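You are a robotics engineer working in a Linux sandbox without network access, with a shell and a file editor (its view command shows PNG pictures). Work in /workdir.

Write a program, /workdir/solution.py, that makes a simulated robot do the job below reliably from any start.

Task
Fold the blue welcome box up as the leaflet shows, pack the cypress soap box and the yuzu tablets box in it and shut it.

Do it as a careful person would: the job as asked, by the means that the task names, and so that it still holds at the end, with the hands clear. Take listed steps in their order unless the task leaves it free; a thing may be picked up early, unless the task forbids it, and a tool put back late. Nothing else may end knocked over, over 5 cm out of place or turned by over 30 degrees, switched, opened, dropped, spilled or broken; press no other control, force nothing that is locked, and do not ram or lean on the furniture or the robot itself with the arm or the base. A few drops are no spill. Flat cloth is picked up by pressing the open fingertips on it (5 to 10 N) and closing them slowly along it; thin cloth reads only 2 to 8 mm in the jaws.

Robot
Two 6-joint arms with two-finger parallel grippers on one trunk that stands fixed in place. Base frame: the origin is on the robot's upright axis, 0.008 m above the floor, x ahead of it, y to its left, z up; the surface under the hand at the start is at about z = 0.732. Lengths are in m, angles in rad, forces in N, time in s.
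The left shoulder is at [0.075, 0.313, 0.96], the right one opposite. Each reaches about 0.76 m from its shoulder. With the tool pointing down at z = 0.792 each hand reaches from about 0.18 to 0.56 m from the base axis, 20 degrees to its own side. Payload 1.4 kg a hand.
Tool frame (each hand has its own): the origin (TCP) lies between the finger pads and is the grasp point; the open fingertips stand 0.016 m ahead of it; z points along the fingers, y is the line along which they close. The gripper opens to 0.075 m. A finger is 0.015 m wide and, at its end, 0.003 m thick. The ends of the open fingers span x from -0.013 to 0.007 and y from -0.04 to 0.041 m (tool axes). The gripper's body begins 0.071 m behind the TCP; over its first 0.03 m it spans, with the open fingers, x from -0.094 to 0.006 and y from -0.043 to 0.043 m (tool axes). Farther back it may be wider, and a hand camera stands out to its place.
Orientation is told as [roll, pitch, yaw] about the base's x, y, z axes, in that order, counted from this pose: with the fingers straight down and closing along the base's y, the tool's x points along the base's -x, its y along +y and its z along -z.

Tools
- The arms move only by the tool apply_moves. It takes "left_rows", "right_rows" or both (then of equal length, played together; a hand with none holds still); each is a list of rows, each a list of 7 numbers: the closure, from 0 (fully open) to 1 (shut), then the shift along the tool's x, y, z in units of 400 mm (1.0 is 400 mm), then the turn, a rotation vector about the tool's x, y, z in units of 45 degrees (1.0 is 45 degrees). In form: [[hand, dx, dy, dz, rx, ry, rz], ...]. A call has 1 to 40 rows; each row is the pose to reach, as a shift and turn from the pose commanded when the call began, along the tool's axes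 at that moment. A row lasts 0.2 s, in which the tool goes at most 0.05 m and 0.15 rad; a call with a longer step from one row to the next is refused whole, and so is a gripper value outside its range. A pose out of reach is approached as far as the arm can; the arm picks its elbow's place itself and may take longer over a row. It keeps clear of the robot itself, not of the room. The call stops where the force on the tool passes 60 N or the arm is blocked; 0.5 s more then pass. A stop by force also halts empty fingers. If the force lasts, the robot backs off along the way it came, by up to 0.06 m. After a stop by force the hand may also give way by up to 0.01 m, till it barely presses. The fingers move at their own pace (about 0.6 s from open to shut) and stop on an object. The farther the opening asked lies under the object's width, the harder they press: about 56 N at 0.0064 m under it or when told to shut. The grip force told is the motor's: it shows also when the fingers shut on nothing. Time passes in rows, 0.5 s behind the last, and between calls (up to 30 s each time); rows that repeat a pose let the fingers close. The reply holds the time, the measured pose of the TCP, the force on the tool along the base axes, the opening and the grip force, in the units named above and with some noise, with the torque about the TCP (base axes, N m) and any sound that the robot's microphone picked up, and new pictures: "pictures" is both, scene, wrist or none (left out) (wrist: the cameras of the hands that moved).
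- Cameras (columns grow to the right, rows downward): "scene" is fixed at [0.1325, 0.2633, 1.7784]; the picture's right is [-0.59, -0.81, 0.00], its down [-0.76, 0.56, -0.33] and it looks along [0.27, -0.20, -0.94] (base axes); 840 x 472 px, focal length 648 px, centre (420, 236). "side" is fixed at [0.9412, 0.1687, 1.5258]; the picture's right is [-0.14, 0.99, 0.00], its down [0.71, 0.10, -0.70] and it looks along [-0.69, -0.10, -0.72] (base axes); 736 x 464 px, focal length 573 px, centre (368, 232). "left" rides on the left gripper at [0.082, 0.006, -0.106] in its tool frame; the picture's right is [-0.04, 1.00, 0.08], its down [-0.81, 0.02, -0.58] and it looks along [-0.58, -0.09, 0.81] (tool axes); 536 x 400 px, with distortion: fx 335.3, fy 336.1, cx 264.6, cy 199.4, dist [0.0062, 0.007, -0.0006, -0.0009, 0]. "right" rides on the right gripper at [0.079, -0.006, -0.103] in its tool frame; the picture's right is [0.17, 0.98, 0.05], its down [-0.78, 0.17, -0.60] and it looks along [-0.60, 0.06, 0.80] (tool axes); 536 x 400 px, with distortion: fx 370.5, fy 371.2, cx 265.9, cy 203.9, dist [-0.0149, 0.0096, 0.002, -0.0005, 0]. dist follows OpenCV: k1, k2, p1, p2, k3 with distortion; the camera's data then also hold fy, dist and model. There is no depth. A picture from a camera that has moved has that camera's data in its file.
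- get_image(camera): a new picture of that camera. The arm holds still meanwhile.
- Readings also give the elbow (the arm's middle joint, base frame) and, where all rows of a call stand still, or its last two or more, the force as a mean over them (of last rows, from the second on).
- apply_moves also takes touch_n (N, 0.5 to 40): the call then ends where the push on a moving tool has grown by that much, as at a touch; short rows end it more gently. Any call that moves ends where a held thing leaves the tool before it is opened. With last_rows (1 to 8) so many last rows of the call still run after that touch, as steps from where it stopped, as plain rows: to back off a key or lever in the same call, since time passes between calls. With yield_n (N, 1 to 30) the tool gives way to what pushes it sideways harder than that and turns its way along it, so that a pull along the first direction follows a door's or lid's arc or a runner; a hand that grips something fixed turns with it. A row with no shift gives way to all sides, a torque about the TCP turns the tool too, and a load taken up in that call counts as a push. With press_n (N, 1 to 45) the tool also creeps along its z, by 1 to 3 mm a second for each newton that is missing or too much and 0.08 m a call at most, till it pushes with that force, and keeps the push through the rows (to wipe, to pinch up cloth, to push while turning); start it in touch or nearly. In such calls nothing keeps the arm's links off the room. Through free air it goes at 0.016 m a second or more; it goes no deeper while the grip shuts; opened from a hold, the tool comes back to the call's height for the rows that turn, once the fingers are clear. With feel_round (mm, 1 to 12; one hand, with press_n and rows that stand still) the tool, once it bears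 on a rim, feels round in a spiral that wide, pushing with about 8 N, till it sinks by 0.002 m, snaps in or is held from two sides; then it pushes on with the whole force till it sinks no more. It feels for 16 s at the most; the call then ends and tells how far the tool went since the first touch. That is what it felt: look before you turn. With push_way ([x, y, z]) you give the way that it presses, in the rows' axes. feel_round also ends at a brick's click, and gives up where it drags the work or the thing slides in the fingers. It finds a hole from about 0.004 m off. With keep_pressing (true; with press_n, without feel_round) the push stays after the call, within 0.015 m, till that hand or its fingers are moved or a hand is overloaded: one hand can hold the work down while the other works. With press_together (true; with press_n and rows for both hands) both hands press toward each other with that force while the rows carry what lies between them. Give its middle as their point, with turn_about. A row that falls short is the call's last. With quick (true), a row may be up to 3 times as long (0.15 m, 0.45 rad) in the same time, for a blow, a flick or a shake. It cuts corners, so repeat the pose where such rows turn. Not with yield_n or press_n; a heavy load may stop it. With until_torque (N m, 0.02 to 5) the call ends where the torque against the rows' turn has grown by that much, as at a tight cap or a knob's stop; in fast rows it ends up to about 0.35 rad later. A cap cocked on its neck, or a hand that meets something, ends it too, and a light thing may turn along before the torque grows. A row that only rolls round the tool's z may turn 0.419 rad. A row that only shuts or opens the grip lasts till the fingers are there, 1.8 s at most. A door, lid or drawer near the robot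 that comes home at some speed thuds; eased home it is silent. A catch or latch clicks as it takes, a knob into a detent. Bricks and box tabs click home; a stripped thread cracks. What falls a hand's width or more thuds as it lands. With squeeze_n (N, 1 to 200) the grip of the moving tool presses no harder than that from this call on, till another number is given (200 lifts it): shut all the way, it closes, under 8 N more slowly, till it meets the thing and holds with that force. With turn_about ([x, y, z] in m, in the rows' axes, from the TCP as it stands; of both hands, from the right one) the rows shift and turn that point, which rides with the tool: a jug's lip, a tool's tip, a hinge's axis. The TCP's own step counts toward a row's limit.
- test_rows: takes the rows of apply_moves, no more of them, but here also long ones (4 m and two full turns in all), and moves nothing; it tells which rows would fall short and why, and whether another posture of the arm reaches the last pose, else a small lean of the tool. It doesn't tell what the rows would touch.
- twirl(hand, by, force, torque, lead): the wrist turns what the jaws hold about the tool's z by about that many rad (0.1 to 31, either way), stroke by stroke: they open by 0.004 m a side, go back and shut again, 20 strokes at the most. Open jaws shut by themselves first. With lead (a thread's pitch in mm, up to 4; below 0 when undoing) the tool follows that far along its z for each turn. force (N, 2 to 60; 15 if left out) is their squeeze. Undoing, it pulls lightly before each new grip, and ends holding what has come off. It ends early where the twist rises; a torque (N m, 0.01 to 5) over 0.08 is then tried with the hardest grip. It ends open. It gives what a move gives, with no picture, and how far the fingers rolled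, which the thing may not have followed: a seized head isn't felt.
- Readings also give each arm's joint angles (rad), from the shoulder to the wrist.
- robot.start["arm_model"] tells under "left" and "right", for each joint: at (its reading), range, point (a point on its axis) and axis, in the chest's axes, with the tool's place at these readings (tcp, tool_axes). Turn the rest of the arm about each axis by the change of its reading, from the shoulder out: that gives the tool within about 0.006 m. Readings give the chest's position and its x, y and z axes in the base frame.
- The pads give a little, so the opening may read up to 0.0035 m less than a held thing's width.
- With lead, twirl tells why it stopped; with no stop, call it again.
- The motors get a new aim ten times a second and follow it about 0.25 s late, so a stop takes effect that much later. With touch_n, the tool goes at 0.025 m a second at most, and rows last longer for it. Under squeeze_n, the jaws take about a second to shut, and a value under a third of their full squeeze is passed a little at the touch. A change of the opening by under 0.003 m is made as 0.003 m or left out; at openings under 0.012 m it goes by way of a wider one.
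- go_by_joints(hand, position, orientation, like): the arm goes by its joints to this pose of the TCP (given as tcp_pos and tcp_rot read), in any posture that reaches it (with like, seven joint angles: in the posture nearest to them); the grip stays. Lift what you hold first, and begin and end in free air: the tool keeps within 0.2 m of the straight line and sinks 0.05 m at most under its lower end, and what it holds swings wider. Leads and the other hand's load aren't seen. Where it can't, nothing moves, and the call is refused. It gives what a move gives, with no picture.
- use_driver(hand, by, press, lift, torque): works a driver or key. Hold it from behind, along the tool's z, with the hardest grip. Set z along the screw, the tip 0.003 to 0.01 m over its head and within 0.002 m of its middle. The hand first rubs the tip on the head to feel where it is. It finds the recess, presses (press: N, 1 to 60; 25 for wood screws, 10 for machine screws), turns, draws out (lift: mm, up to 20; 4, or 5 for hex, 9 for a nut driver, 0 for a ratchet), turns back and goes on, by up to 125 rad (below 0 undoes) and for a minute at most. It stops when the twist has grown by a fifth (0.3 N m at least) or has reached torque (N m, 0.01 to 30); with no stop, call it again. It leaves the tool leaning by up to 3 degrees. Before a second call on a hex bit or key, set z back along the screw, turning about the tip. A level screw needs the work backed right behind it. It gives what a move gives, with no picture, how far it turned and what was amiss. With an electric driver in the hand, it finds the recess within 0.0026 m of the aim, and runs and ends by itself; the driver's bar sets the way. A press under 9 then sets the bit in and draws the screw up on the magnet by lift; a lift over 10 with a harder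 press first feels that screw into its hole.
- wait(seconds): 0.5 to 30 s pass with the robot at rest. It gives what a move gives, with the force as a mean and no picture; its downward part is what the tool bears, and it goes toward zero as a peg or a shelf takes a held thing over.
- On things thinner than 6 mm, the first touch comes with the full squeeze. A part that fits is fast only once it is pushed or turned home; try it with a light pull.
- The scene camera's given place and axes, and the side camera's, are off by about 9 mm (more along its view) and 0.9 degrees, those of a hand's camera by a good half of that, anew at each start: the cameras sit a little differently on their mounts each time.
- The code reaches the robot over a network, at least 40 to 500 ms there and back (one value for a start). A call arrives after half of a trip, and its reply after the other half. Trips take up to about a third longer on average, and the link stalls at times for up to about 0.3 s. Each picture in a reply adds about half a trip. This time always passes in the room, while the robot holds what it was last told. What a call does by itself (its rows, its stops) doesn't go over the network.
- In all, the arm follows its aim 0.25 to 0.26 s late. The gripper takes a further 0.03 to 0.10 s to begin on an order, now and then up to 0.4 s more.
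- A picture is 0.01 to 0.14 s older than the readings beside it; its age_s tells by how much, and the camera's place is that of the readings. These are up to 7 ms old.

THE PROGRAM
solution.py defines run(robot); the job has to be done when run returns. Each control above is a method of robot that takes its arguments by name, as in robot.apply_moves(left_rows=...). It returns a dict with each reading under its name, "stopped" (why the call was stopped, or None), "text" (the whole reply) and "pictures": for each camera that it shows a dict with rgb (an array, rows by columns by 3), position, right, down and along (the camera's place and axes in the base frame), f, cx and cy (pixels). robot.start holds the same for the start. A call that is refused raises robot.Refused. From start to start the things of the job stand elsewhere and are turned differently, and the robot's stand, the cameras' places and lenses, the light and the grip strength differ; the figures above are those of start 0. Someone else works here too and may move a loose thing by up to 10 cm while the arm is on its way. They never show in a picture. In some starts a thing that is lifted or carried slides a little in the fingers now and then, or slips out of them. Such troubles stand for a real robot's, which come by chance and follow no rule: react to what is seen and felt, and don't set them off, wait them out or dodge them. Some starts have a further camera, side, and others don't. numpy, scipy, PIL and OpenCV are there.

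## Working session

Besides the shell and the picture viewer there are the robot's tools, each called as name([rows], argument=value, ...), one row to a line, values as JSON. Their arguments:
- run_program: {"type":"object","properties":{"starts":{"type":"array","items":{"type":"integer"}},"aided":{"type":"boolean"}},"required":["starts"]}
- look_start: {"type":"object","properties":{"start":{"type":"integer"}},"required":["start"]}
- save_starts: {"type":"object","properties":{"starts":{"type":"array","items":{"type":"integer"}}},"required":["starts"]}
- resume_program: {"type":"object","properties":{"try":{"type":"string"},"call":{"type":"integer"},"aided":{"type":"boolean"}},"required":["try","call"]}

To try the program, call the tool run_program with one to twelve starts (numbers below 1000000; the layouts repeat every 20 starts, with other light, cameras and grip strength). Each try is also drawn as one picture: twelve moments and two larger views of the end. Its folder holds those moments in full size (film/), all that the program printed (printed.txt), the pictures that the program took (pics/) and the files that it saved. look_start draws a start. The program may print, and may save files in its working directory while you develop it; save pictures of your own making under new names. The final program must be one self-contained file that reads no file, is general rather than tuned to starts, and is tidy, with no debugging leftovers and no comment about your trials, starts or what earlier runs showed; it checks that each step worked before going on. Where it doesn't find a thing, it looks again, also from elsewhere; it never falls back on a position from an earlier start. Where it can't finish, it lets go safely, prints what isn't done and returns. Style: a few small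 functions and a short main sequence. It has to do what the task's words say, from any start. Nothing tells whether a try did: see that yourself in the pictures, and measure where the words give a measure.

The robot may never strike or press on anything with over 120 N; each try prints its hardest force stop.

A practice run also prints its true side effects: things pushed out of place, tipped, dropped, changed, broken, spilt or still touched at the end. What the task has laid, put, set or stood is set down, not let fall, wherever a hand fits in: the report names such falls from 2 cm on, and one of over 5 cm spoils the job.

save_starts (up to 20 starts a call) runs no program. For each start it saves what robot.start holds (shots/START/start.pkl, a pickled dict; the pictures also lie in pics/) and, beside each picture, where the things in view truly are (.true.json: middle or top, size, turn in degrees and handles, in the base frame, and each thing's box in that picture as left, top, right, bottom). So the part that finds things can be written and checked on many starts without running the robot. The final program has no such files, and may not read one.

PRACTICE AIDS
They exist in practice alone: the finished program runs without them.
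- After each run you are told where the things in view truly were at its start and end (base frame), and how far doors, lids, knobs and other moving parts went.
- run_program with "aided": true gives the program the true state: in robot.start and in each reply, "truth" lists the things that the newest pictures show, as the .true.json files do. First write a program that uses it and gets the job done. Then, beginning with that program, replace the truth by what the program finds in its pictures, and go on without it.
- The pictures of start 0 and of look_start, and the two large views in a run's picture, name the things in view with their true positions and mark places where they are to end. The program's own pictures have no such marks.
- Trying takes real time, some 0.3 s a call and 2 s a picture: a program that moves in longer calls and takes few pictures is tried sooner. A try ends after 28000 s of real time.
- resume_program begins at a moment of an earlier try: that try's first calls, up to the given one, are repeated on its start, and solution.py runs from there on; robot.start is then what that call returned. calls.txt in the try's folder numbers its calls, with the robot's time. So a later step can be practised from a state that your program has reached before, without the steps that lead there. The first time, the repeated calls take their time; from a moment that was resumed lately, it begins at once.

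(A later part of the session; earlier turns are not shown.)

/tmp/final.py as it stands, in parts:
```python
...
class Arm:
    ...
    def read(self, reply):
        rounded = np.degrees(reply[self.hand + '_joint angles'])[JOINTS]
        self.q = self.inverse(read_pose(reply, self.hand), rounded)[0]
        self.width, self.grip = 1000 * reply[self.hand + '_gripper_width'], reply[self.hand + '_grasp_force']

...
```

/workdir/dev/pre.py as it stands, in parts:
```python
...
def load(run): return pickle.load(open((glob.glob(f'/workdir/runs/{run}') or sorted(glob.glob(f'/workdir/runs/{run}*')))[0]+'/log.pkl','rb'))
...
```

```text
truly, at the start (base frame, m): blue welcome box middle [0.424, -0.014, 0.733], turned -55.0 degrees; cypress soap box middle [0.575, -0.233, 0.741], turned -16.0 degrees; blue welcome box inside top [0.428, -0.012, 0.735], turned -55.0 degrees; yuzu tablets box middle [0.501, 0.308, 0.739], turned 144.0 degrees; blue welcome box right front ear middle [0.423, -0.151, 0.733], turned to -0.0 degrees (shut 90.0, open 0.0); blue welcome box left inner wall middle [0.318, 0.139, 0.733], turned to -0.0 degrees (shut 90.0, open 0.0); blue welcome box left wall top middle [0.336, 0.114, 0.733], turned to -0.0 degrees (shut 90.0, open 0.0); blue welcome box left outer wall middle [0.355, 0.087, 0.733], turned to -0.0 degrees (shut 90.0, open 0.0); blue welcome box right outer wall middle [0.494, -0.115, 0.733], turned to -0.0 degrees (shut 90.0, open 0.0); blue welcome box right wall top middle [0.512, -0.141, 0.733], turned to -0.0 degrees (shut 90.0, open 0.0); blue welcome box left front ear middle [0.295, 0.034, 0.733], turned to -0.0 degrees (shut 90.0, open 0.0); blue welcome box front wall middle [0.358, -0.059, 0.733], turned to 0.0 degrees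 (shut 90.0, open 0.0); blue welcome box right inner wall middle [0.53, -0.167, 0.733], turned to -0.0 degrees (shut 90.0, open 0.0); blue welcome box left back ear middle [0.425, 0.124, 0.733], turned to 0.0 degrees (shut 90.0, open 0.0); blue welcome box right back ear middle [0.553, -0.061, 0.733], turned to 0.0 degrees (shut 90.0, open 0.0); blue welcome box left lid wing middle [0.497, 0.162, 0.733], turned to 0.0 degrees (shut 90.0, open 0.0)
truly, at the end (base frame, m): blue welcome box middle [0.391, 0.007, 0.733], turned -89.0 degrees; cypress soap box middle [0.551, -0.271, 0.741], turned 0.0 degrees; blue welcome box inside top [0.395, 0.008, 0.735], turned -89.0 degrees; yuzu tablets box middle [0.501, 0.308, 0.739], turned 144.0 degrees; blue welcome box front wall middle [0.312, 0.005, 0.742], turned to 17.6 degrees (shut 90.0, open 0.0); blue welcome box right front ear middle [0.316, -0.107, 0.742], turned to 0.7 degrees (shut 90.0, open 0.0); blue welcome box right outer wall middle [0.394, -0.115, 0.733], turned to 0.4 degrees (shut 90.0, open 0.0); blue welcome box right wall top middle [0.395, -0.147, 0.734], turned to -0.4 degrees (shut 90.0, open 0.0); blue welcome box back wall middle [0.464, 0.009, 0.752], turned to 41.4 degrees (shut 90.0, open 0.0); blue welcome box right inner wall middle [0.396, -0.179, 0.734], turned to 0.3 degrees (shut 90.0, open 0.0); blue welcome box right back ear middle [0.466, -0.103, 0.751], turned to -0.0 degrees (shut 90.0, open 0.0); blue welcome box left front ear middle [0.31, 0.118, 0.742], turned to 1.3 degrees (shut 90.0, open 0.0); blue welcome box left outer wall middle [0.388, 0.13, 0.733], turned to 0.4 degrees (shut 90.0, open 0.0); blue welcome box lid middle [0.523, 0.011, 0.805], turned to 0.1 degrees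 (shut 90.0, open 0.0); blue welcome box right lid wing middle [0.526, -0.092, 0.805], turned to -0.0 degrees (shut 90.0, open 0.0); blue welcome box left back ear middle [0.46, 0.122, 0.752], turned to 1.1 degrees (shut 90.0, open 0.0)
truly, parts that move: blue welcome box right front ear turns from 90 (shut) to 0 (open) degrees: -0 at the start, -0 to 0.8 on the way, 0.7 at the end; blue welcome box left inner wall turns from 90 (shut) to 0 (open) degrees: -0 at the start, -0 to -0 on the way, -0 at the end; blue welcome box left wall top turns from 90 (shut) to 0 (open) degrees: -0 at the start, -0 to 0.1 on the way, -0 at the end; blue welcome box left outer wall turns from 90 (shut) to 0 (open) degrees: -0 at the start, -0 to 1.1 on the way, 0.4 at the end; blue welcome box right outer wall turns from 90 (shut) to 0 (open) degrees: -0 at the start, -0 to 0.6 on the way, 0.4 at the end; blue welcome box right wall top turns from 90 (shut) to 0 (open) degrees: -0 at the start, -0.5 to -0 on the way, -0.4 at the end; blue welcome box left front ear turns from 90 (shut) to 0 (open) degrees: -0 at the start, -0 to 1.4 on the way, 1.3 at the end; blue welcome box front wall turns from 90 (shut) to 0 (open) degrees: 0 at the start, 0 to 37.7 on the way, 17.6 at the end
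FAILED a move has ended early (out of reach) 424 s

start 326: the program ran to its end; ended at 27 s after 17 calls; force stops 0; side effects: none; picture: runs/111_start326/film.png
truly, at the start (base frame, m): blue welcome box middle [0.29, 0.174, 0.74], turned -82.0 degrees; cypress soap box middle [0.439, -0.124, 0.747], turned -144.0 degrees; blue welcome box inside top [0.294, 0.175, 0.742], turned -82.0 degrees; yuzu tablets box middle [0.399, 0.504, 0.747], turned 149.0 degrees; blue welcome box right wall top middle [0.311, 0.021, 0.74], turned to -0.0 degrees (shut 90.0, open 0.0); blue welcome box right outer wall middle [0.307, 0.053, 0.74], turned to -0.0 degrees (shut 90.0, open 0.0); blue welcome box right front ear middle [0.227, 0.052, 0.74], turned to -0.0 degrees (shut 90.0, open 0.0); blue welcome box right inner wall middle [0.316, -0.01, 0.74], turned to -0.0 degrees (shut 90.0, open 0.0); blue welcome box right back ear middle [0.384, 0.074, 0.74], turned to 0.0 degrees (shut 90.0, open 0.0); blue welcome box left wall top middle [0.269, 0.328, 0.74], turned to -0.0 degrees (shut 90.0, open 0.0); blue welcome box left inner wall middle [0.265, 0.359, 0.74], turned to -0.0 degrees (shut 90.0, open 0.0); blue welcome box left outer wall middle [0.273, 0.296, 0.74], turned to -0.0 degrees (shut 90.0, open 0.0); blue welcome box front wall middle [0.211, 0.163, 0.74], turned to 0.0 degrees (shut 90.0, open 0.0); blue welcome box left back ear middle [0.353, 0.297, 0.74], turned to 0.0 degrees (shut 90.0, open 0.0); blue welcome box left front ear middle [0.196, 0.275, 0.74], turned to -0.0 degrees (shut 90.0, open 0.0); blue welcome box back wall middle [0.37, 0.185, 0.74], turned to -0.0 degrees (shut 90.0, open 0.0)
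truly, at the end (base frame, m): blue welcome box middle [0.29, 0.174, 0.74], turned -82.0 degrees; cypress soap box middle [0.439, -0.124, 0.747], turned -144.0 degrees; blue welcome box inside top [0.294, 0.175, 0.742], turned -82.0 degrees; yuzu tablets box middle [0.399, 0.504, 0.747], turned 149.0 degrees; blue welcome box left outer wall middle [0.273, 0.296, 0.74], turned to -0.0 degrees (shut 90.0, open 0.0); blue welcome box left front ear middle [0.196, 0.275, 0.74], turned to -0.0 degrees (shut 90.0, open 0.0); blue welcome box left wall top middle [0.269, 0.328, 0.74], turned to -0.0 degrees (shut 90.0, open 0.0); blue welcome box left inner wall middle [0.265, 0.359, 0.74], turned to -0.0 degrees (shut 90.0, open 0.0); blue welcome box front wall middle [0.211, 0.163, 0.74], turned to 0.0 degrees (shut 90.0, open 0.0); blue welcome box left back ear middle [0.353, 0.297, 0.74], turned to 0.0 degrees (shut 90.0, open 0.0); blue welcome box back wall middle [0.37, 0.185, 0.74], turned to -0.0 degrees (shut 90.0, open 0.0); blue welcome box left lid wing middle [0.434, 0.298, 0.74], turned to 0.0 degrees (shut 90.0, open 0.0); blue welcome box right front ear middle [0.227, 0.052, 0.74], turned to -0.0 degrees (shut 90.0, open 0.0); blue welcome box lid middle [0.448, 0.196, 0.74], turned to -0.0 degrees (shut 90.0, open 0.0); blue welcome box right outer wall middle [0.307, 0.053, 0.74], turned to -0.0 degrees (shut 90.0, open 0.0); blue welcome box right back ear middle [0.384, 0.074, 0.74], turned to 0.0 degrees (shut 90.0, open 0.0)
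truly, parts that move: blue welcome box right wall top turns from 90 (shut) to 0 (open) degrees: -0 at the start, -0 to -0 on the way, -0 at the end; blue welcome box right outer wall turns from 90 (shut) to 0 (open) degrees: -0 at the start, -0 to -0 on the way, -0 at the end; blue welcome box right front ear turns from 90 (shut) to 0 (open) degrees: -0 at the start, -0 to -0 on the way, -0 at the end; blue welcome box right inner wall turns from 90 (shut) to 0 (open) degrees: -0 at the start, -0 to -0 on the way, -0 at the end; blue welcome box right back ear turns from 90 (shut) to 0 (open) degrees: 0 at the start, 0 to 0 on the way, 0 at the end; blue welcome box left wall top turns from 90 (shut) to 0 (open) degrees: -0 at the start, -0 to -0 on the way, -0 at the end; blue welcome box left inner wall turns from 90 (shut) to 0 (open) degrees: -0 at the start, -0 to -0 on the way, -0 at the end; blue welcome box left outer wall turns from 90 (shut) to 0 (open) degrees: -0 at the start, -0 to -0 on the way, -0 at the end
FAILED a move has ended early (out of reach) 28 s

start 300: the program ran to its end; ended at 1239 s after 663 calls; force stops 0; side effects: none; picture: runs/111_start300/film.png
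truly, at the start (base frame, m): blue welcome box middle [0.265, -0.015, 0.734], turned -92.0 degrees; cypress soap box middle [0.455, -0.228, 0.741], turned -89.0 degrees; blue welcome box inside top [0.269, -0.015, 0.735], turned -92.0 degrees; yuzu tablets box middle [0.445, 0.401, 0.741], turned -53.0 degrees; blue welcome box right back ear middle [0.341, -0.13, 0.734], turned to 0.0 degrees (shut 90.0, open 0.0); blue welcome box right lid wing middle [0.422, -0.123, 0.734], turned to 0.0 degrees (shut 90.0, open 0.0); blue welcome box right outer wall middle [0.262, -0.138, 0.734], turned to -0.0 degrees (shut 90.0, open 0.0); blue welcome box right wall top middle [0.261, -0.17, 0.734], turned to -0.0 degrees (shut 90.0, open 0.0); blue welcome box right inner wall middle [0.26, -0.201, 0.734], turned to -0.0 degrees (shut 90.0, open 0.0); blue welcome box back wall middle [0.346, -0.017, 0.734], turned to -0.0 degrees (shut 90.0, open 0.0); blue welcome box left wall top middle [0.27, 0.14, 0.734], turned to -0.0 degrees (shut 90.0, open 0.0); blue welcome box left inner wall middle [0.271, 0.171, 0.734], turned to -0.0 degrees (shut 90.0, open 0.0); blue welcome box lid middle [0.425, -0.02, 0.734], turned to -0.0 degrees (shut 90.0, open 0.0); blue welcome box left outer wall middle [0.269, 0.107, 0.734], turned to -0.0 degrees (shut 90.0, open 0.0); blue welcome box left back ear middle [0.348, 0.095, 0.734], turned to 0.0 degrees (shut 90.0, open 0.0); blue welcome box left front ear middle [0.189, 0.099, 0.734], turned to -0.0 degrees (shut 90.0, open 0.0)
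truly, at the end (base frame, m): blue welcome box middle [0.384, -0.016, 0.734], turned -87.0 degrees; cypress soap box middle [0.399, -0.019, 0.744], turned 93.0 degrees; blue welcome box inside top [0.388, -0.016, 0.735], turned -87.0 degrees; yuzu tablets box middle [0.391, -0.017, 0.761], turned -88.0 degrees; blue welcome box right wall top middle [0.389, -0.106, 0.792], turned to 91.5 degrees (shut 90.0, open 0.0); blue welcome box right front ear middle [0.359, -0.108, 0.762], turned to 89.4 degrees (shut 90.0, open 0.0); blue welcome box right outer wall middle [0.389, -0.11, 0.763], turned to 89.5 degrees (shut 90.0, open 0.0); blue welcome box right inner wall middle [0.388, -0.103, 0.763], turned to 87.8 degrees (shut 90.0, open 0.0); blue welcome box right lid wing middle [0.389, -0.097, 0.768], turned to 93.3 degrees (shut 90.0, open 0.0); blue welcome box left wall top middle [0.38, 0.074, 0.792], turned to 91.9 degrees (shut 90.0, open 0.0); blue welcome box left front ear middle [0.351, 0.072, 0.762], turned to 89.4 degrees (shut 90.0, open 0.0); blue welcome box right back ear middle [0.417, -0.105, 0.761], turned to 89.5 degrees (shut 90.0, open 0.0); blue welcome box left outer wall middle [0.38, 0.077, 0.763], turned to 89.5 degrees (shut 90.0, open 0.0); blue welcome box left inner wall middle [0.38, 0.07, 0.763], turned to 87.4 degrees (shut 90.0, open 0.0); blue welcome box left lid wing middle [0.382, 0.065, 0.768], turned to 92.3 degrees (shut 90.0, open 0.0); blue welcome box left back ear middle [0.409, 0.075, 0.761], turned to 89.4 degrees (shut 90.0, open 0.0)
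truly, parts that move: blue welcome box right back ear turns from 90 (shut) to 0 (open) degrees: 0 at the start, -13.6 to 150.4 on the way, 89.5 at the end; blue welcome box right lid wing turns from 90 (shut) to 0 (open) degrees: 0 at the start, 0 to 162.2 on the way, 93.3 at the end; blue welcome box right outer wall turns from 90 (shut) to 0 (open) degrees: -0 at the start, -0 to 90.4 on the way, 89.5 at the end; blue welcome box right wall top turns from 90 (shut) to 0 (open) degrees: -0 at the start, -0.5 to 94.3 on the way, 91.5 at the end; blue welcome box right inner wall turns from 90 (shut) to 0 (open) degrees: -0 at the start, -0 to 111.4 on the way, 87.8 at the end; blue welcome box back wall turns from 90 (shut) to 0 (open) degrees: -0 at the start, -0 to 142.6 on the way, 91.2 at the end; blue welcome box left wall top turns from 90 (shut) to 0 (open) degrees: -0 at the start, -0 to 99.5 on the way, 91.9 at the end; blue welcome box left inner wall turns from 90 (shut) to 0 (open) degrees: -0 at the start, -0 to 112.1 on the way, 87.4 at the end
DONE 1973 s

start 357: the program ran to its end; ended at 1249 s after 548 calls; force stops 0; side effects: none; picture: runs/111_start357/film.png
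truly, at the start (base frame, m): blue welcome box middle [0.319, -0.067, 0.743], turned -100.0 degrees; cypress soap box middle [0.576, -0.334, 0.75], turned 0.0 degrees; blue welcome box inside top [0.323, -0.067, 0.744], turned -100.0 degrees; yuzu tablets box middle [0.492, 0.277, 0.75], turned 167.0 degrees; blue welcome box left inner wall middle [0.353, 0.116, 0.743], turned to -0.0 degrees (shut 90.0, open 0.0); blue welcome box left wall top middle [0.347, 0.086, 0.743], turned to -0.0 degrees (shut 90.0, open 0.0); blue welcome box left outer wall middle [0.341, 0.054, 0.743], turned to -0.0 degrees (shut 90.0, open 0.0); blue welcome box left front ear middle [0.262, 0.058, 0.743], turned to -0.0 degrees (shut 90.0, open 0.0); blue welcome box left back ear middle [0.417, 0.029, 0.743], turned to 0.0 degrees (shut 90.0, open 0.0); blue welcome box right outer wall middle [0.297, -0.187, 0.743], turned to -0.0 degrees (shut 90.0, open 0.0); blue welcome box right wall top middle [0.291, -0.219, 0.743], turned to -0.0 degrees (shut 90.0, open 0.0); blue welcome box right front ear middle [0.221, -0.163, 0.743], turned to -0.0 degrees (shut 90.0, open 0.0); blue welcome box right back ear middle [0.376, -0.192, 0.743], turned to 0.0 degrees (shut 90.0, open 0.0); blue welcome box front wall middle [0.24, -0.052, 0.743], turned to 0.0 degrees (shut 90.0, open 0.0); blue welcome box back wall middle [0.398, -0.081, 0.743], turned to -0.0 degrees (shut 90.0, open 0.0); blue welcome box right inner wall middle [0.285, -0.25, 0.743], turned to -0.0 degrees (shut 90.0, open 0.0)
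truly, at the end (base frame, m): blue welcome box middle [0.38, -0.003, 0.743], turned -90.0 degrees; cypress soap box middle [0.392, 0.0, 0.753], turned 91.0 degrees; blue welcome box inside top [0.384, -0.003, 0.744], turned -90.0 degrees; yuzu tablets box middle [0.394, -0.005, 0.771], turned 90.0 degrees; blue welcome box right wall top middle [0.379, -0.093, 0.801], turned to 91.9 degrees (shut 90.0, open 0.0); blue welcome box left wall top middle [0.38, 0.087, 0.8], turned to 93.0 degrees (shut 90.0, open 0.0); blue welcome box right front ear middle [0.35, -0.093, 0.77], turned to 89.4 degrees (shut 90.0, open 0.0); blue welcome box left front ear middle [0.351, 0.087, 0.77], turned to 89.4 degrees (shut 90.0, open 0.0); blue welcome box right outer wall middle [0.379, -0.096, 0.772], turned to 89.5 degrees (shut 90.0, open 0.0); blue welcome box left outer wall middle [0.38, 0.091, 0.772], turned to 89.5 degrees (shut 90.0, open 0.0); blue welcome box right inner wall middle [0.379, -0.089, 0.772], turned to 87.4 degrees (shut 90.0, open 0.0); blue welcome box right lid wing middle [0.38, -0.084, 0.777], turned to 92.6 degrees (shut 90.0, open 0.0); blue welcome box left inner wall middle [0.38, 0.083, 0.772], turned to 86.3 degrees (shut 90.0, open 0.0); blue welcome box left lid wing middle [0.381, 0.078, 0.777], turned to 92.2 degrees (shut 90.0, open 0.0); blue welcome box right back ear middle [0.408, -0.093, 0.77], turned to 89.5 degrees (shut 90.0, open 0.0); blue welcome box left back ear middle [0.408, 0.087, 0.77], turned to 89.4 degrees (shut 90.0, open 0.0)
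truly, parts that move: blue welcome box left inner wall turns from 90 (shut) to 0 (open) degrees: -0 at the start, -0 to 110.4 on the way, 86.3 at the end; blue welcome box left wall top turns from 90 (shut) to 0 (open) degrees: -0 at the start, -0 to 99.6 on the way, 93 at the end; blue welcome box left outer wall turns from 90 (shut) to 0 (open) degrees: -0 at the start, -0 to 90.4 on the way, 89.5 at the end; blue welcome box left front ear turns from 90 (shut) to 0 (open) degrees: -0 at the start, -22 to 151.8 on the way, 89.4 at the end; blue welcome box left back ear turns from 90 (shut) to 0 (open) degrees: 0 at the start, -19.9 to 148.9 on the way, 89.4 at the end; blue welcome box right outer wall turns from 90 (shut) to 0 (open) degrees: -0 at the start, -0 to 90.4 on the way, 89.5 at the end; blue welcome box right wall top turns from 90 (shut) to 0 (open) degrees: -0 at the start, -0.5 to 99.2 on the way, 91.9 at the end; blue welcome box right front ear turns from 90 (shut) to 0 (open) degrees: -0 at the start, -22 to 152.1 on the way, 89.4 at the end
DONE 1908 s
```

```bash
cd /workdir && cp keep/sol_103.py solution.py; tail -5 runs/111_start326/trace.txt | cut -c1-700; echo; tail -22 runs/111_start362/trace.txt | cut -c1-520; echo; grep -n -i "force" -B7 -A6 runs/111_start301/trace.txt | cut -c1-420
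```

```text
1 13 survey+9 || l -141,280,150 e-1,0,0
1 15 survey+9 || l -101,119,90 e-1,-1,0
0 17 ! survey+9 left hand : row 10 (row 10: the arm would meet the robot's body; short by 0.02 m and 0.122 rad)
1 17 survey+9 || l -136,262,89 e4,-18,-1
0 17 FAILED a move has ended early (out of reach)

1 130 slide+28 |box 18,1,-2| l -49,223,80.4 e-1,-3,-2 r -54,216,80.7 e-3,1,-2
1 131 park+2 |box 18,1,-2| l -102,225,173 e3,0,-2 r -103,225,175 e2,0,0
0 134   look 384,6,-1 e-1,-1,0 back44-1
0 134 pry right -38 45
1 135 pry+7 || r -78,42,14 e-2,-3,3
1 136 pry+8 || r -84,49,-6 e-8,4,-7
1 137 pry+9 |box -3,1,0| r -84,50,-6 e-10,5,-7 w67
1 138 pry+10 front=38 back=42|box 4,1,0| r -73,47,15 e-7,2,-8 w54
1 139 pry+11 front=12|box 3,1,0| r -86,47,14 e-12,2,-2
1 140 pry+12 |box 6,0,1| r -75,44,107 e0,-1,-3
1 141 park+2 |box 6,0,1| l -103,225,174 e2,0,-1 r -105,223,174 e0,-2,-1
0 144   look 389,5,0 e-1,-1,0 front12-2 back42-0
0 144 pry right -38 45
1 145 pry+7 || r -76,44,12 e-1,-1,2
1 146 pry+8 || r -83,50,-6 e-7,5,-7
1 147 pry+9 |box -3,1,0| r -83,50,-6 e-9,5,-7 w67
0 148 ! pry+10 stopped in row 11 (right hand): the force on the tool passed its limit at 60 N (the readings are from after the stop); the commanded pose is
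1 148 pry+10 front=24|| r -79,50,23 e-13,5,0 w56
0 148 TROUBLE a move has ended early (stopped in row 11 (right hand): the force on the tool passed its limit at 60 N (the readings are from after the stop); the commanded pose is now the measured one)
0 149 ! retreat+8 right hand : row 5 (row 5: joint 4 at its end (1 is at the shoulder); short by 0.014 m and 0.0 rad)
1 149 retreat+8 front=18|box 3,-2,0| l -102,225,174 e0,0,0 r -71,47,28 e-1,2,-102
0 149 FAILED a move has ended early (out of reach)

257-1 312 draw_down+8 || l -25,93,10 e-3,3,0 w9
258-0 313 ! draw_down+8 left hand : row 2 (row 2: the arm would meet the robot's body; short by 0.012 m and 0.035 rad)
259-1 313 draw_down+8 lt=73 li=107|| l -25,93,9 e-3,3,-1 w9
260-0 314 ! draw_down+8 left hand : row 1 (row 1: the arm would meet the robot's body; short by 0.025 m and 0.07 rad)
261-1 314 draw_down+8 || l -25,93,9 e-3,3,-1 w9
262-0 315 ! draw_down+9 left hand : row 1 (row 1: the arm would meet the robot's body; short by 0.007 m and 0.017 rad)
263-1 315 draw_down+9 lt=75 li=105|| l -25,93,9 e-3,3,-3 w9
264:0 316 ! draw_down+10 stopped in row 3 (left hand): the force on the tool passed its limit at 109 N (the readings are from after the stop); the commanded pose is 
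265-1 316 draw_down+10 li=102|| l -24,93,5 e81,-132,-170 w19
266:0 316 TROUBLE a move has ended early (stopped in row 3 (left hand): the force on the tool passed its limit at 109 N (the readings are from after the stop); the commanded pose is now the measured one)
267-1 317 retreat+8 lt=77|| l -42,95,120 e-5,6,-10 r -62,51,127 e-1,0,-3
268-1 318 park+2 || l -109,228,169 e-4,3,-6 r -107,224,171 e-2,-1,-4
269-0 321   look 370,0,1 e1,1,0 lbe90-5 lo90+0 lt77+14 li102-11
270-0 321 seat left
271-1 322 seat+3 || l -29,96,7 e-7,6,-7
272-1 323 draw_down+2 |box -3,5,0| l -31,96,8 e-9,6,-9
```

```bash
cd /workdir && sed -n '61,146p' src/e_rig.py; sed -n '45,88p;96,126p' src/d_arm.py
```

```text
    def trail(self, hand):
        """How far the hand has stayed short of its last waypoint."""
        return (self.here(hand)[0] - self.own(hand, self.arms[hand].tip()))[:3, 3]

    def room(self, hand, way):
        return self.arms[hand].room(self.frame @ mirrored(hand, way[0]))

    def sees(self, hand, way, points):
        return self.arms[hand].sees(self.frame @ mirrored(hand, way[0]), points)

    def plan(self, ways, step):
        """Rows, each for all hands that move, on straight lines through the waypoints."""
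        rows = [{hand: self.arms[hand].told for hand in ways}]
        for i in range(max(map(len, ways.values()))):
            was, goals = rows[-1], {}
            for hand, way in ways.items():
                tip, (width, x, y, z) = way[min(i, len(way) - 1)]
                goals[hand] = self.frame @ mirrored(hand, tip), np.r_[width, self.frame[:3, :3] @ (x, SIDE[hand] * y, z)]
            count = 1 + int(max(max(*np.divide(gap(was[hand].tip, tip), (step, 7)), norm((effort - was[hand].effort)[1:]) / 6)
                                for hand, (tip, effort) in goals.items()))
            for s in np.arange(1, count + 1) / count:
                rows.append({hand: self.arms[hand].row(between(was[hand].tip, tip, s),
                                                       was[hand].effort * (1 - s) + effort * s, rows[-1][hand].q)
                             for hand, (tip, effort) in goals.items()})
        return rows[1:]

    def bridge(self, rows):
        """The rows with more of them between those that lie too far apart for the robot."""
        out = [{hand: self.arms[hand].told for hand in rows[0]}]
        for row in rows:
            was = out[-1]
            count = 1 + int(max(max(np.divide(gap(was[hand].tool, r.tool), (45, 7.8))) for hand, r in row.items()))
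            for s in np.arange(1, count + 1) / count:
                angles = {hand: was[hand].q * (1 - s) + r.q * s for hand, r in row.items()}
                out.append({hand: row[hand]._replace(q=q, tool=self.arms[hand].forward(q)[0]) for hand, q in angles.items()})
        return out[1:]

    def go(self, hand, way, other=None, step=35., hold=0, **options):
        """Moves a hand, and with it the other one, through waypoints and holds the last for so many rows."""
        rows = self.plan({h: w if isinstance(w, list) else [w] for h, w in ((hand, way), (OTHER[hand], other)) if w}, step)
        rows += rows[-1:] * hold
        while rows:
            rows, options = self.play(self.bridge(rows), options), {}

    def play(self, rows, options):
        """Sends one call's worth of rows and gives those that remain."""
        told = {hand: arm.told for hand, arm in self.arms.items()}
        reply = self.robot.apply_moves(**{hand + '_rows': [self.arms[hand].encode(row[hand]) for row in rows[:40]]
                                          for hand in rows[0]}, **options)
        text, steps = reply['text'], [{**told, **row} for row in [told, *rows]]
        ended = re.search(r'(?:in |\()row (\d+)', text)
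        done = int(ended.group(1)) if ended else min(40, len(rows))
        self.heard += ' '.join(re.findall(r'heard.*', text))
        for hand, arm in self.arms.items():
            arm.read(reply)
            arm.told = steps[done][hand]
            short = re.search(hand + r' hand out of reach.*?short by ([\d.]+) m and ([\d.]+) rad', text)
            if reply['stopped']:
                arm.settle(arm.told.effort[0])
            elif short:
                arm.fall_short(steps[done - 1][hand], np.array(short.groups(), float) * (1000, 57.3))
        if reply['stopped'] and 'left the tool' in text:
            return steps[done + 1:] or steps[-1:]
        if reply['stopped'] or ended and any(gap(self.arms[h].told.tip, row.tip)[0] > 15 for h, row in rows[-1].items()):
            raise Trouble(f"a move has ended early ({reply['stopped'] or 'out of reach'})")
        return [] if ended else rows[40:]

    def park(self, way=PARK):
        self.frame = HOME
        self.go('left', way, way, hold=1, squeeze_n=200)
        for hand, arm in self.arms.items():
            if np.greater(gap(arm.told.tip, arm.tip()), (9, 4)).any():
                arm.settle(OPEN)
                self.go(hand, way, hold=1)

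    def retreat(self):
        """Lowers a small box that is still held, lets go and lifts both hands off the work."""
        self.frame, ways = HOME, []
        for hand, arm in self.arms.items():
            if arm.holds_item():
                self.go(hand, shifted(self.here(hand), 0, 0, 5 - self.here(hand)[0][2, 3]), step=10)
            slack = self.own(hand, arm.tip()), np.r_[min(OPEN, arm.width + 10), 0, 0, 0]
            ways.append([slack] * 4 + [shifted(slack, 0, 0, max(0, 130 - slack[0][2, 3]))])
        self.go('left', *ways, squeeze_n=200)
        self.park()

    def settle(self, width):
        """Takes the measured pose as the commanded one, as the robot does after a stop."""
        self.told = Row(self.q, self.forward(self.q)[0], self.tip(), np.r_[width, 0, 0, 0])

    def fall_short(self, before, miss):
        """Takes the last row back toward the one before, by the distance and the angle that the robot has refused."""
        s = min(1, np.dot(miss, (1, 2)) / (np.dot(gap(before.tool, self.told.tool), (1, 2)) + 1e-6))
        q = self.told.q * (1 - s) + before.q * s
        self.told = self.told._replace(q=q, tool=self.forward(q)[0], tip=between(self.told.tip, before.tip, s))

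    def forward(self, q):
        """The tool's pose, and a point and the axis of each joint."""
        m, points, axes = np.eye(4), [], []
        for point, axis, deg in zip(self.points, self.axes, q - self.zero):
            m = m @ about(point, axis, deg)
            points.append(carry(m, point))
            axes.append(m[:3, :3] @ axis)
        return m @ self.tool, np.array(points), np.array(axes)

    def inverse(self, goal, q):
        """The joint angles near q for a pose of the tool, and by how much they miss it."""
        for _ in range(30):
            m, points, axes = self.forward(q)
            miss = np.r_[goal[:3, 3] - m[:3, 3], 3 * to_vec(goal[:3, :3] @ m[:3, :3].T)]
            if norm(miss) < .02:
                break
            j = np.vstack([np.radians(np.cross(axes, m[:3, 3] - points)).T, 3 * axes.T])
            for _ in range(2):  # once more without the joints that are at their limits
                step = np.linalg.solve(j.T @ j + 1e-3 * np.eye(6), j.T @ miss)
                j = j * (np.clip(q + step, *self.range.T) != q)
            q = np.clip(q + step * min(1, 25 / np.abs(step).max()), *self.range.T)
        return q, norm(miss)

    def bend(self, q):
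        """How far the joints give under the arm's own weight, beyond their readings."""
        tool, p, axes = self.forward(q)
        middles = np.array([p[1], *(p[1:4] + p[2:5]) / 2, p[5], carry(tool, (-44, 0, -85))])
        load = np.array([np.cross(MASSES[j:] @ (middles[j:] - p[j]), (0, 0, -.00981)) @ axes[j] for j in range(6)])
        return SAG * load + PLAY * np.tanh(load / .03)

    def tip(self):
        """The true pose of the point between the fingertips."""
        return self.base @ self.forward(self.q + self.offsets + self.bend(self.q))[0] @ pose(p=(0, 0, TIP))

    def sees(self, tip, points):
        """How many of the points the camera has in view at that pose of the tip."""
        uv = project(self.lens, tip @ self.eye, points) / self.lens['rgb'].shape[1::-1]
        return np.all((uv > .04) & (uv < (.96, .75)), 1).sum()

    def command(self, tip, push, q):
        """The joint angles to ask for so that the tip is at that pose and pushes with that force, and the miss."""
        tip = inv(self.base) @ tip
        true, miss = self.inverse(tip @ pose(p=(0, 0, -TIP)), q + self.offsets)
        _, points, axes = self.forward(true)
        torques = np.cross(axes, tip[:3, 3] - points) @ (push @ self.base[:3, :3]) / 1000
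        return true - self.offsets - self.bend(true - self.offsets) + torques * (np.degrees(1 / STIFFNESS) + SAG), miss

    def row(self, tip, effort, q):
        q, miss = self.command(tip, effort[1:], q)
        if miss > 60:
            raise Trouble(f'a pose is out of the {self.hand} hand\'s reach')
        return Row(q, self.forward(q)[0], tip, effort)

    def encode(self, row):
        m = inv(self.told.tool) @ row.tool
        return np.r_[np.clip(1 - row.effort[0] / OPEN, 0, 1), m[:3, 3] / 400, to_vec(m[:3, :3]) / 45].tolist()

    def room(self, tip):
        """The margin that a pose of the tip leaves to the joints' limits and to the stand's beam."""
        q, miss = self.command(tip, np.zeros(3), np.array([0., 40, 80, 50, 90, 0]))
        parts = carry(self.forward(q)[0], [(-44, 0, -78), (90, 0, -118)])
        beam = np.hypot(parts[:, 0] - 145, np.maximum(parts[:, 2] - 880, 0)) - (79, 55)
        return min(*(q - self.range[:, 0]), *(self.range[:, 1] - q), *beam) - miss

    def calibrate(self, sightings, place):
```

```bash
cd /workdir && sed -n '1,36p' src/d_arm.py; sed -n '/^def pry/,/^def /p' src/g_fold.py; sed -n '/^def crease/,/^def /p' src/g_fold.py;  sed -n '/^def raise_walls/,/^def /p' src/g_fold.py; sed -n '/^def draw_down/,$p' src/g_fold.py; awk '$2>=303 && $2<=316 && $1==1' runs/111_start301/trace.txt | cut -c1-140
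```

```text
# ---------------------------------------------------------------- the arms

TIP = 16.3
OPEN = 75.
MIRROR = np.diag([1., -1., 1., 1.])
JOINTS = [0, 1, 3, 4, 5, 6]
MASSES = np.array([.1, 1.47, .98, .47, .4, .65])  # kg, of the link behind each joint
SAG = np.array([0, .05, .05, .35, .1, 0])  # degrees per N m that the joints' readings miss
PLAY = np.array([0, 0, 0, .12, .1, 0])
STIFFNESS = np.array([80, 80, 80, 30, 15, 15])  # N m per rad
ERRORS = np.array([2] * 6 + [15] * 3 + [1] * 3 + [3, 3, 6] + [.5] * 3)  # of the joints, the base and the camera's mount
Row = namedtuple('Row', 'q tool tip effort')


class Trouble(Exception):
    """A step has gone wrong."""


class Arm:
    """An arm's kinematics, its calibration and what it was last told."""

    def __init__(self, start, hand):
        model, chest = start['arm_model'][hand], np.array(start['chest position'])
        self.zero, self.range = (np.degrees(model[k])[JOINTS] for k in ('at', 'range'))
        self.range[2, 0] = 24  # the elbow is kept short of its dead point
        self.points = 1000 * (np.array(model['point'])[JOINTS] + chest)
        self.axes = np.array([a / norm(a) for a in np.array(model['axis'])[JOINTS]])
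        self.tool = pose(Rotation.from_matrix(np.array(model['tool_axes']).T).as_matrix(), 1000 * (model['tcp'] + chest))
        self.hand, self.offsets, self.base, self.mount = hand, np.zeros(6), np.eye(4), np.eye(4)
        self.read(start)
        self.settle(self.width)
        self.lens = start['pictures'][hand]
        self.eye = pose(p=(0, 0, -TIP)) @ self.bracket(self.lens)

def pry(rig, hand, x, y):
    """Starts a crease: one finger pins the floor at x, y while the other grips the flap's cut edge and levers it up."""
    def way(tilt, z, span=OPEN, force=0.):
        way = at(x, y, z, back=np.sign(x) * tilt, spot=(0, -np.sign(x) * span / 2, 0), push=(0, 0, -force))
        return opened(way, OPEN if span == OPEN else 20)

    level = -np.degrees(CARD / OPEN)
    rig.go(hand, [way(level, 110), way(level, 12)])
    rig.go(hand, [way(level, CARD), way(level, CARD, OPEN, 36)], step=4)
    rig.go(hand, way(level, CARD, 71, 36), hold=4, squeeze_n=22)
    rig.go(hand, [way(tilt, CARD, 71 - tilt ** 2 / 450, 36) for tilt in range(5, 36, 5)], hold=10)
    rig.go(hand, [way(20, CARD, 69, 30), way(20, CARD, OPEN, 30)], hold=2)
    rig.go(hand, [way(15, CARD), way(15, 40), way(0, 110)], step=15, squeeze_n=200)


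def back_way(deg, force=0.):
def crease(rig, name, good, least, action, *args):
    """Repeats an action till the fold stays at a good angle; it has to keep the least one."""
    for _ in range(5):
        if rig.folds[name] >= good:
            return
        if rig.folds['right outer'] < 20:
            square(rig)
        choices = *loose_parts(rig), angles(name, int(rig.folds[name]) - 9, 108, 2)
        if attempt(rig, action, *args):
            rig.folds[name] = good + 5
        rig.look(*choices)
    if rig.folds[name] < least:
        raise Trouble(f'the {name} flap stays at only {rig.folds[name]:.0f} degrees')


def slide(rig, choice):
def raise_walls(rig):
    crease(rig, 'back', 13, 9, pry, 'left', 36, 104)
    crease(rig, 'back', 32, 25, fold_back, 'left', 94)  # high enough to clear the leaflet, low enough for the next pry
    rig.goal = HOME[0, 3]
    crease(rig, 'front', 13, 9, pry, 'right', -38, 45)
    crease(rig, 'back', 60, 50, fold_back, 'left', 142)
    crease(rig, 'front', 55, 55, fold_front, 'left')
    crease(rig, 'front', 81, 72, press_wall, 'left', -1)
    crease(rig, 'back', 80, 76, press_wall, 'left', 1)


def fold_ear(rig, hand, wall):
def draw_down(rig, hand):
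    """Pinches a rolled side and slides down it, which draws its tab into the slot."""
    rig.go(hand, astride(97, 15, 14), hold=2)
    for squeeze in (9, 13, 18):  # the lightest grip that closes the wall slides best
        if rig.arms[hand].width > 10.5:
            rig.go(hand, opened(astride(96, 15, 12), 0), hold=4, squeeze_n=squeeze)
    for force in (28, 37, 46):
        if 'click' not in rig.heard:
            rig.go(hand, opened(astride(96, 8, 12, force), 0), step=2, hold=8)
    rig.go(hand, opened(astride(96, 10, 12), 0))
    rig.go(hand, [TO_SIDE[-1]] * 2 + TO_SIDE[::-1] + [PARK], squeeze_n=200)


def roll_side(rig, hand):
    """Rolls a side flap over the ears and pinches it."""
    rig.heard = ''
    grip_front(rig, OTHER[hand])
    if rig.folds[hand + ' outer'] < 22:
        lift_side(rig, hand)
    if rig.folds[OTHER[hand] + ' outer'] < 82:  # the ear of a leaning wall stands too high for the roll
        upright = [at(120, 210, 135, out=50), *(back_way(deg) for deg in (58, 70, 84, 97))]
        rig.go(hand, upright, hold=3)
        rig.go(hand, upright[::-1], step=15)
    rig.go(hand, PARK)
    rig.look(angles('back', 66, 96), side_states(hand), hands=[hand])
    if rig.folds['back'] < 77:
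        raise Trouble('the back wall leans too far')
    turn_side_over(rig, hand)
    rig.go(hand, opened(astride(96, 15, 12), 0), hold=8, squeeze_n=50)
    if not 6 < rig.arms[hand].width < 13:
        raise Trouble('the side wall does not close up')
    draw_down(rig, hand)
    free_front(rig, OTHER[hand])


def seat(rig, hand):
    """Presses a rolled side down, so that its tab clicks home."""
    if 'click' not in rig.heard:
        rig.go(hand, TO_SIDE)
        draw_down(rig, hand)
    top = at(-10, 87, 61, back=15)
    above = [shifted(top, -20, 60, 50), shifted(top, 0, 0, 35), shifted(top, 0, 0, 9)]
    rig.go(hand, above)
    rig.go(hand, pushing(top, 0, 0, -28), step=6, hold=3)
    rig.go(hand, [top, *above[::-1]])


def roll_sides(rig):
    for hand in ('right', 'left'):
        rig.heard, seated = '', rig.folds[hand + ' outer'] > 82
        for _ in range(6):
            if not seated:
                action = seat if rig.folds[hand + ' outer'] > 82 else roll_side
                attempt(rig, action, hand)
                rig.look(side_states(hand))
                seated = action == seat and rig.folds[hand + ' outer'] > 82 and 'click' in rig.heard
        if not seated:
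            raise Trouble(f'the tab of the {hand} side has not clicked home')
    rig.folds = dict(TRAY)
1 303 turn_side_over+5 lfe=89 lbe=89 lo=86 lt=5 li=4|| l -17,131,99 e0,0,1
1 304 turn_side_over+6 lo=90 lt=77 li=12|| l -20,83,65 e3,0,-1
1 305 turn_side_over+7 lt=100 li=15|| l -20,88,46 e4,1,1
1 306 turn_side_over+8 li=33|| l -20,80,39 e4,3,2
1 307 ! turn_side_over+14 stopped in row 4 (left hand): the held thing left the tool; the commanded pose is now the measured one
1 307 turn_side_over+14 li=52|| l -19,84,38 e3,2,22 w22
1 308 turn_side_over+14 li=60|| l -19,82,18 e3,0,2 r -53,47,21 e-4,4,-4 w2
1 309 roll_side+15 lt=70 li=110|| l -18,90,19 e3,0,2 w8
1 310 draw_down+2 lt=72 li=102|| l -19,88,19 e3,-2,2
1 311 draw_down+5 li=109|| l -18,90,19 e3,0,2 w9
1 312 draw_down+8 || l -25,93,10 e-3,3,0 w9
1 313 draw_down+8 lt=73 li=107|| l -25,93,9 e-3,3,-1 w9
1 314 draw_down+8 || l -25,93,9 e-3,3,-1 w9
1 315 draw_down+9 lt=75 li=105|| l -25,93,9 e-3,3,-3 w9
1 316 draw_down+10 li=102|| l -24,93,5 e81,-132,-170 w19
```

```bash
cd /workdir && cat dev/mock.py; python3 - <<'EOF'
exec(open('/workdir/dev/pre.py').read())
L=load('111_start362')
print(L['arms']['right']['range'].T, L['arms']['right']['offsets'])
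for e in L['log']:
    if e['kind']=='move' and e['n']>=135: print(e['n'],e['tag'],e['qs']['right'])
EOF
grep -h "passed its limit" runs/09[4-9]_*/trace.txt runs/1[01][0-9]_*/trace.txt | grep " ! " | cut -c1-130; grep -h " ! " runs/09[48]_*/trace.txt runs/105_*/trace.txt runs/111_*/trace.txt | grep -v "left the tool" | sed -E 's/^0 [0-9]+ ! //; s/row [0-9]+//g; s/short by.*//' | sort | uniq -c | sort -rn | cut -c1-150 | head -20
```

```text
# exec: mock(run, n) gives an offline rig from a saved state
import glob, pickle, sys
exec(''.join(open(f).read() for f in sorted(glob.glob('/workdir/src/*.py'))))
np.set_printoptions(precision=1, suppress=True, linewidth=200)
class MockRig(Rig):
    def play(s,rows,options):
        f=sys._getframe(2)
        for row in rows:
            for h,r in row.items():
                a=s.arms[h]; a.told=r; a.q=a.command(r.tip,np.zeros(3),r.q)[0]; a.width=max(9,r.effort[0]); s.rec.append((f'{f.f_code.co_name}+{f.f_lineno-f.f_code.co_firstlineno}',h,r))
        return []
    def look(s,*a,**k): s.frame=s.place
def mock(run,n):
    s=pickle.loads(pickle.load(open(glob.glob(f'/workdir/runs/{run}*')[0]+'/states.pkl','rb'))[n])
    rig=MockRig.__new__(MockRig); vars(rig).update(s['rig']); rig.arms={}; rig.rec=[]
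    for h,v in s['arms'].items(): rig.arms[h]=Arm.__new__(Arm); vars(rig.arms[h]).update(v,told=Row(*v['told']))
    return rig
[[-148.  -88.   24.  -88.    2. -118.]
 [ 173.  118.  175.   88.  178.  118.]] [-0.6  0.1  0.1 -1.5 -0.7  0.1]
135 record+1 [ 52.3  41.3 100.3  37.8  91.6 -38. ]
136 record+1 [ 52.4  44.2 100.9  36.5  91.7 -38. ]
137 record+1 [ 52.6  44.2 100.8  36.6  92.  -38. ]
138 record+1 [ 40.9  71.9  50.4  88.   68.4 -55.7]
139 record+1 [ 45.3  56.6  75.5  66.6  75.3 -47.7]
140 record+1 [ 50.8  32.8  90.6  57.8  89.6 -39.4]
141 record+1 [ 12.6  -4.1 121.7  59.7  70.9 -47.5]
145 record+1 [ 51.1  41.4 100.5  37.2  91.5 -39.7]
146 record+1 [ 51.3  44.1 100.8  36.1  91.4 -39.7]
147 record+1 [ 51.7  44.7 100.   37.2  92.2 -39.4]
148 record+1 [ 40.6  70.1  52.3  88.   68.8 -55.5]
149 record+1 [ 40.8  68.8  53.6  88.   69.4 -56. ]
0 535 ! hold+4 stopped in row 7 (left hand): the force on the tool passed its limit at 164 N (the readings are from after the stop
0 305 ! lift_side+4 stopped in row 2 (right hand): the force on the tool passed its limit at 60 N (the readings are from after the
0 319 ! lift_side+4 stopped in row 2 (right hand): the force on the tool passed its limit at 60 N (the readings are from after the
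0 372 ! lift_side+5 stopped in row 3 (left hand): the force on the tool passed its limit at 60 N (the readings are from after the 
0 316 ! draw_down+10 stopped in row 3 (left hand): the force on the tool passed its limit at 109 N (the readings are from after th
0 148 ! pry+10 stopped in row 11 (right hand): the force on the tool passed its limit at 60 N (the readings are from after the sto
     80 draw_down+8 heard: click
     21 draw_down+8 right hand :  (: the arm would meet the robot's body; 
      8 draw_down+8 left hand :  (: the arm would meet the robot's body; 
      5 hold+4 right hand :  (: the arm would meet the robot's body; 
      5 draw_down+9 right hand :  (: the arm would meet the robot's body; 
      3 draw_down+5 heard: click
      2 seat+8 heard: click
      2 lift_side+4 stopped in  (right hand): the force on the tool passed its limit at 60 N (the readings are from after the stop); the commanded pos
      2 draw_down+9 heard: click
      1 survey+9 left hand :  (: the arm would meet the robot's body; 
      1 roll_side+8 the left forearm leant on something, up to 8 N
      1 roll_side+7 the left forearm leant on something, up to 9 N
      1 retreat+8 right hand :  (: joint 4 at its end (1 is at the shoulder); 
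      1 pry+10 stopped in  (right hand): the force on the tool passed its limit at 60 N (the readings are from after the stop); the commanded pose is
      1 lift_side+5 stopped in  (left hand): the force on the tool passed its limit at 60 N (the readings are from after the stop); the commanded pose
      1 hold+4 stopped in  (left hand): the force on the tool passed its limit at 164 N (the readings are from after the stop); the commanded pose is 
      1 grip_gently+4 heard: crack
      1 fold_back+10 left hand :  (: the arm would meet the robot's body; 
      1 draw_down+9 left hand :  (: the arm would meet the robot's body; 
      1 draw_down+2 heard: click
```

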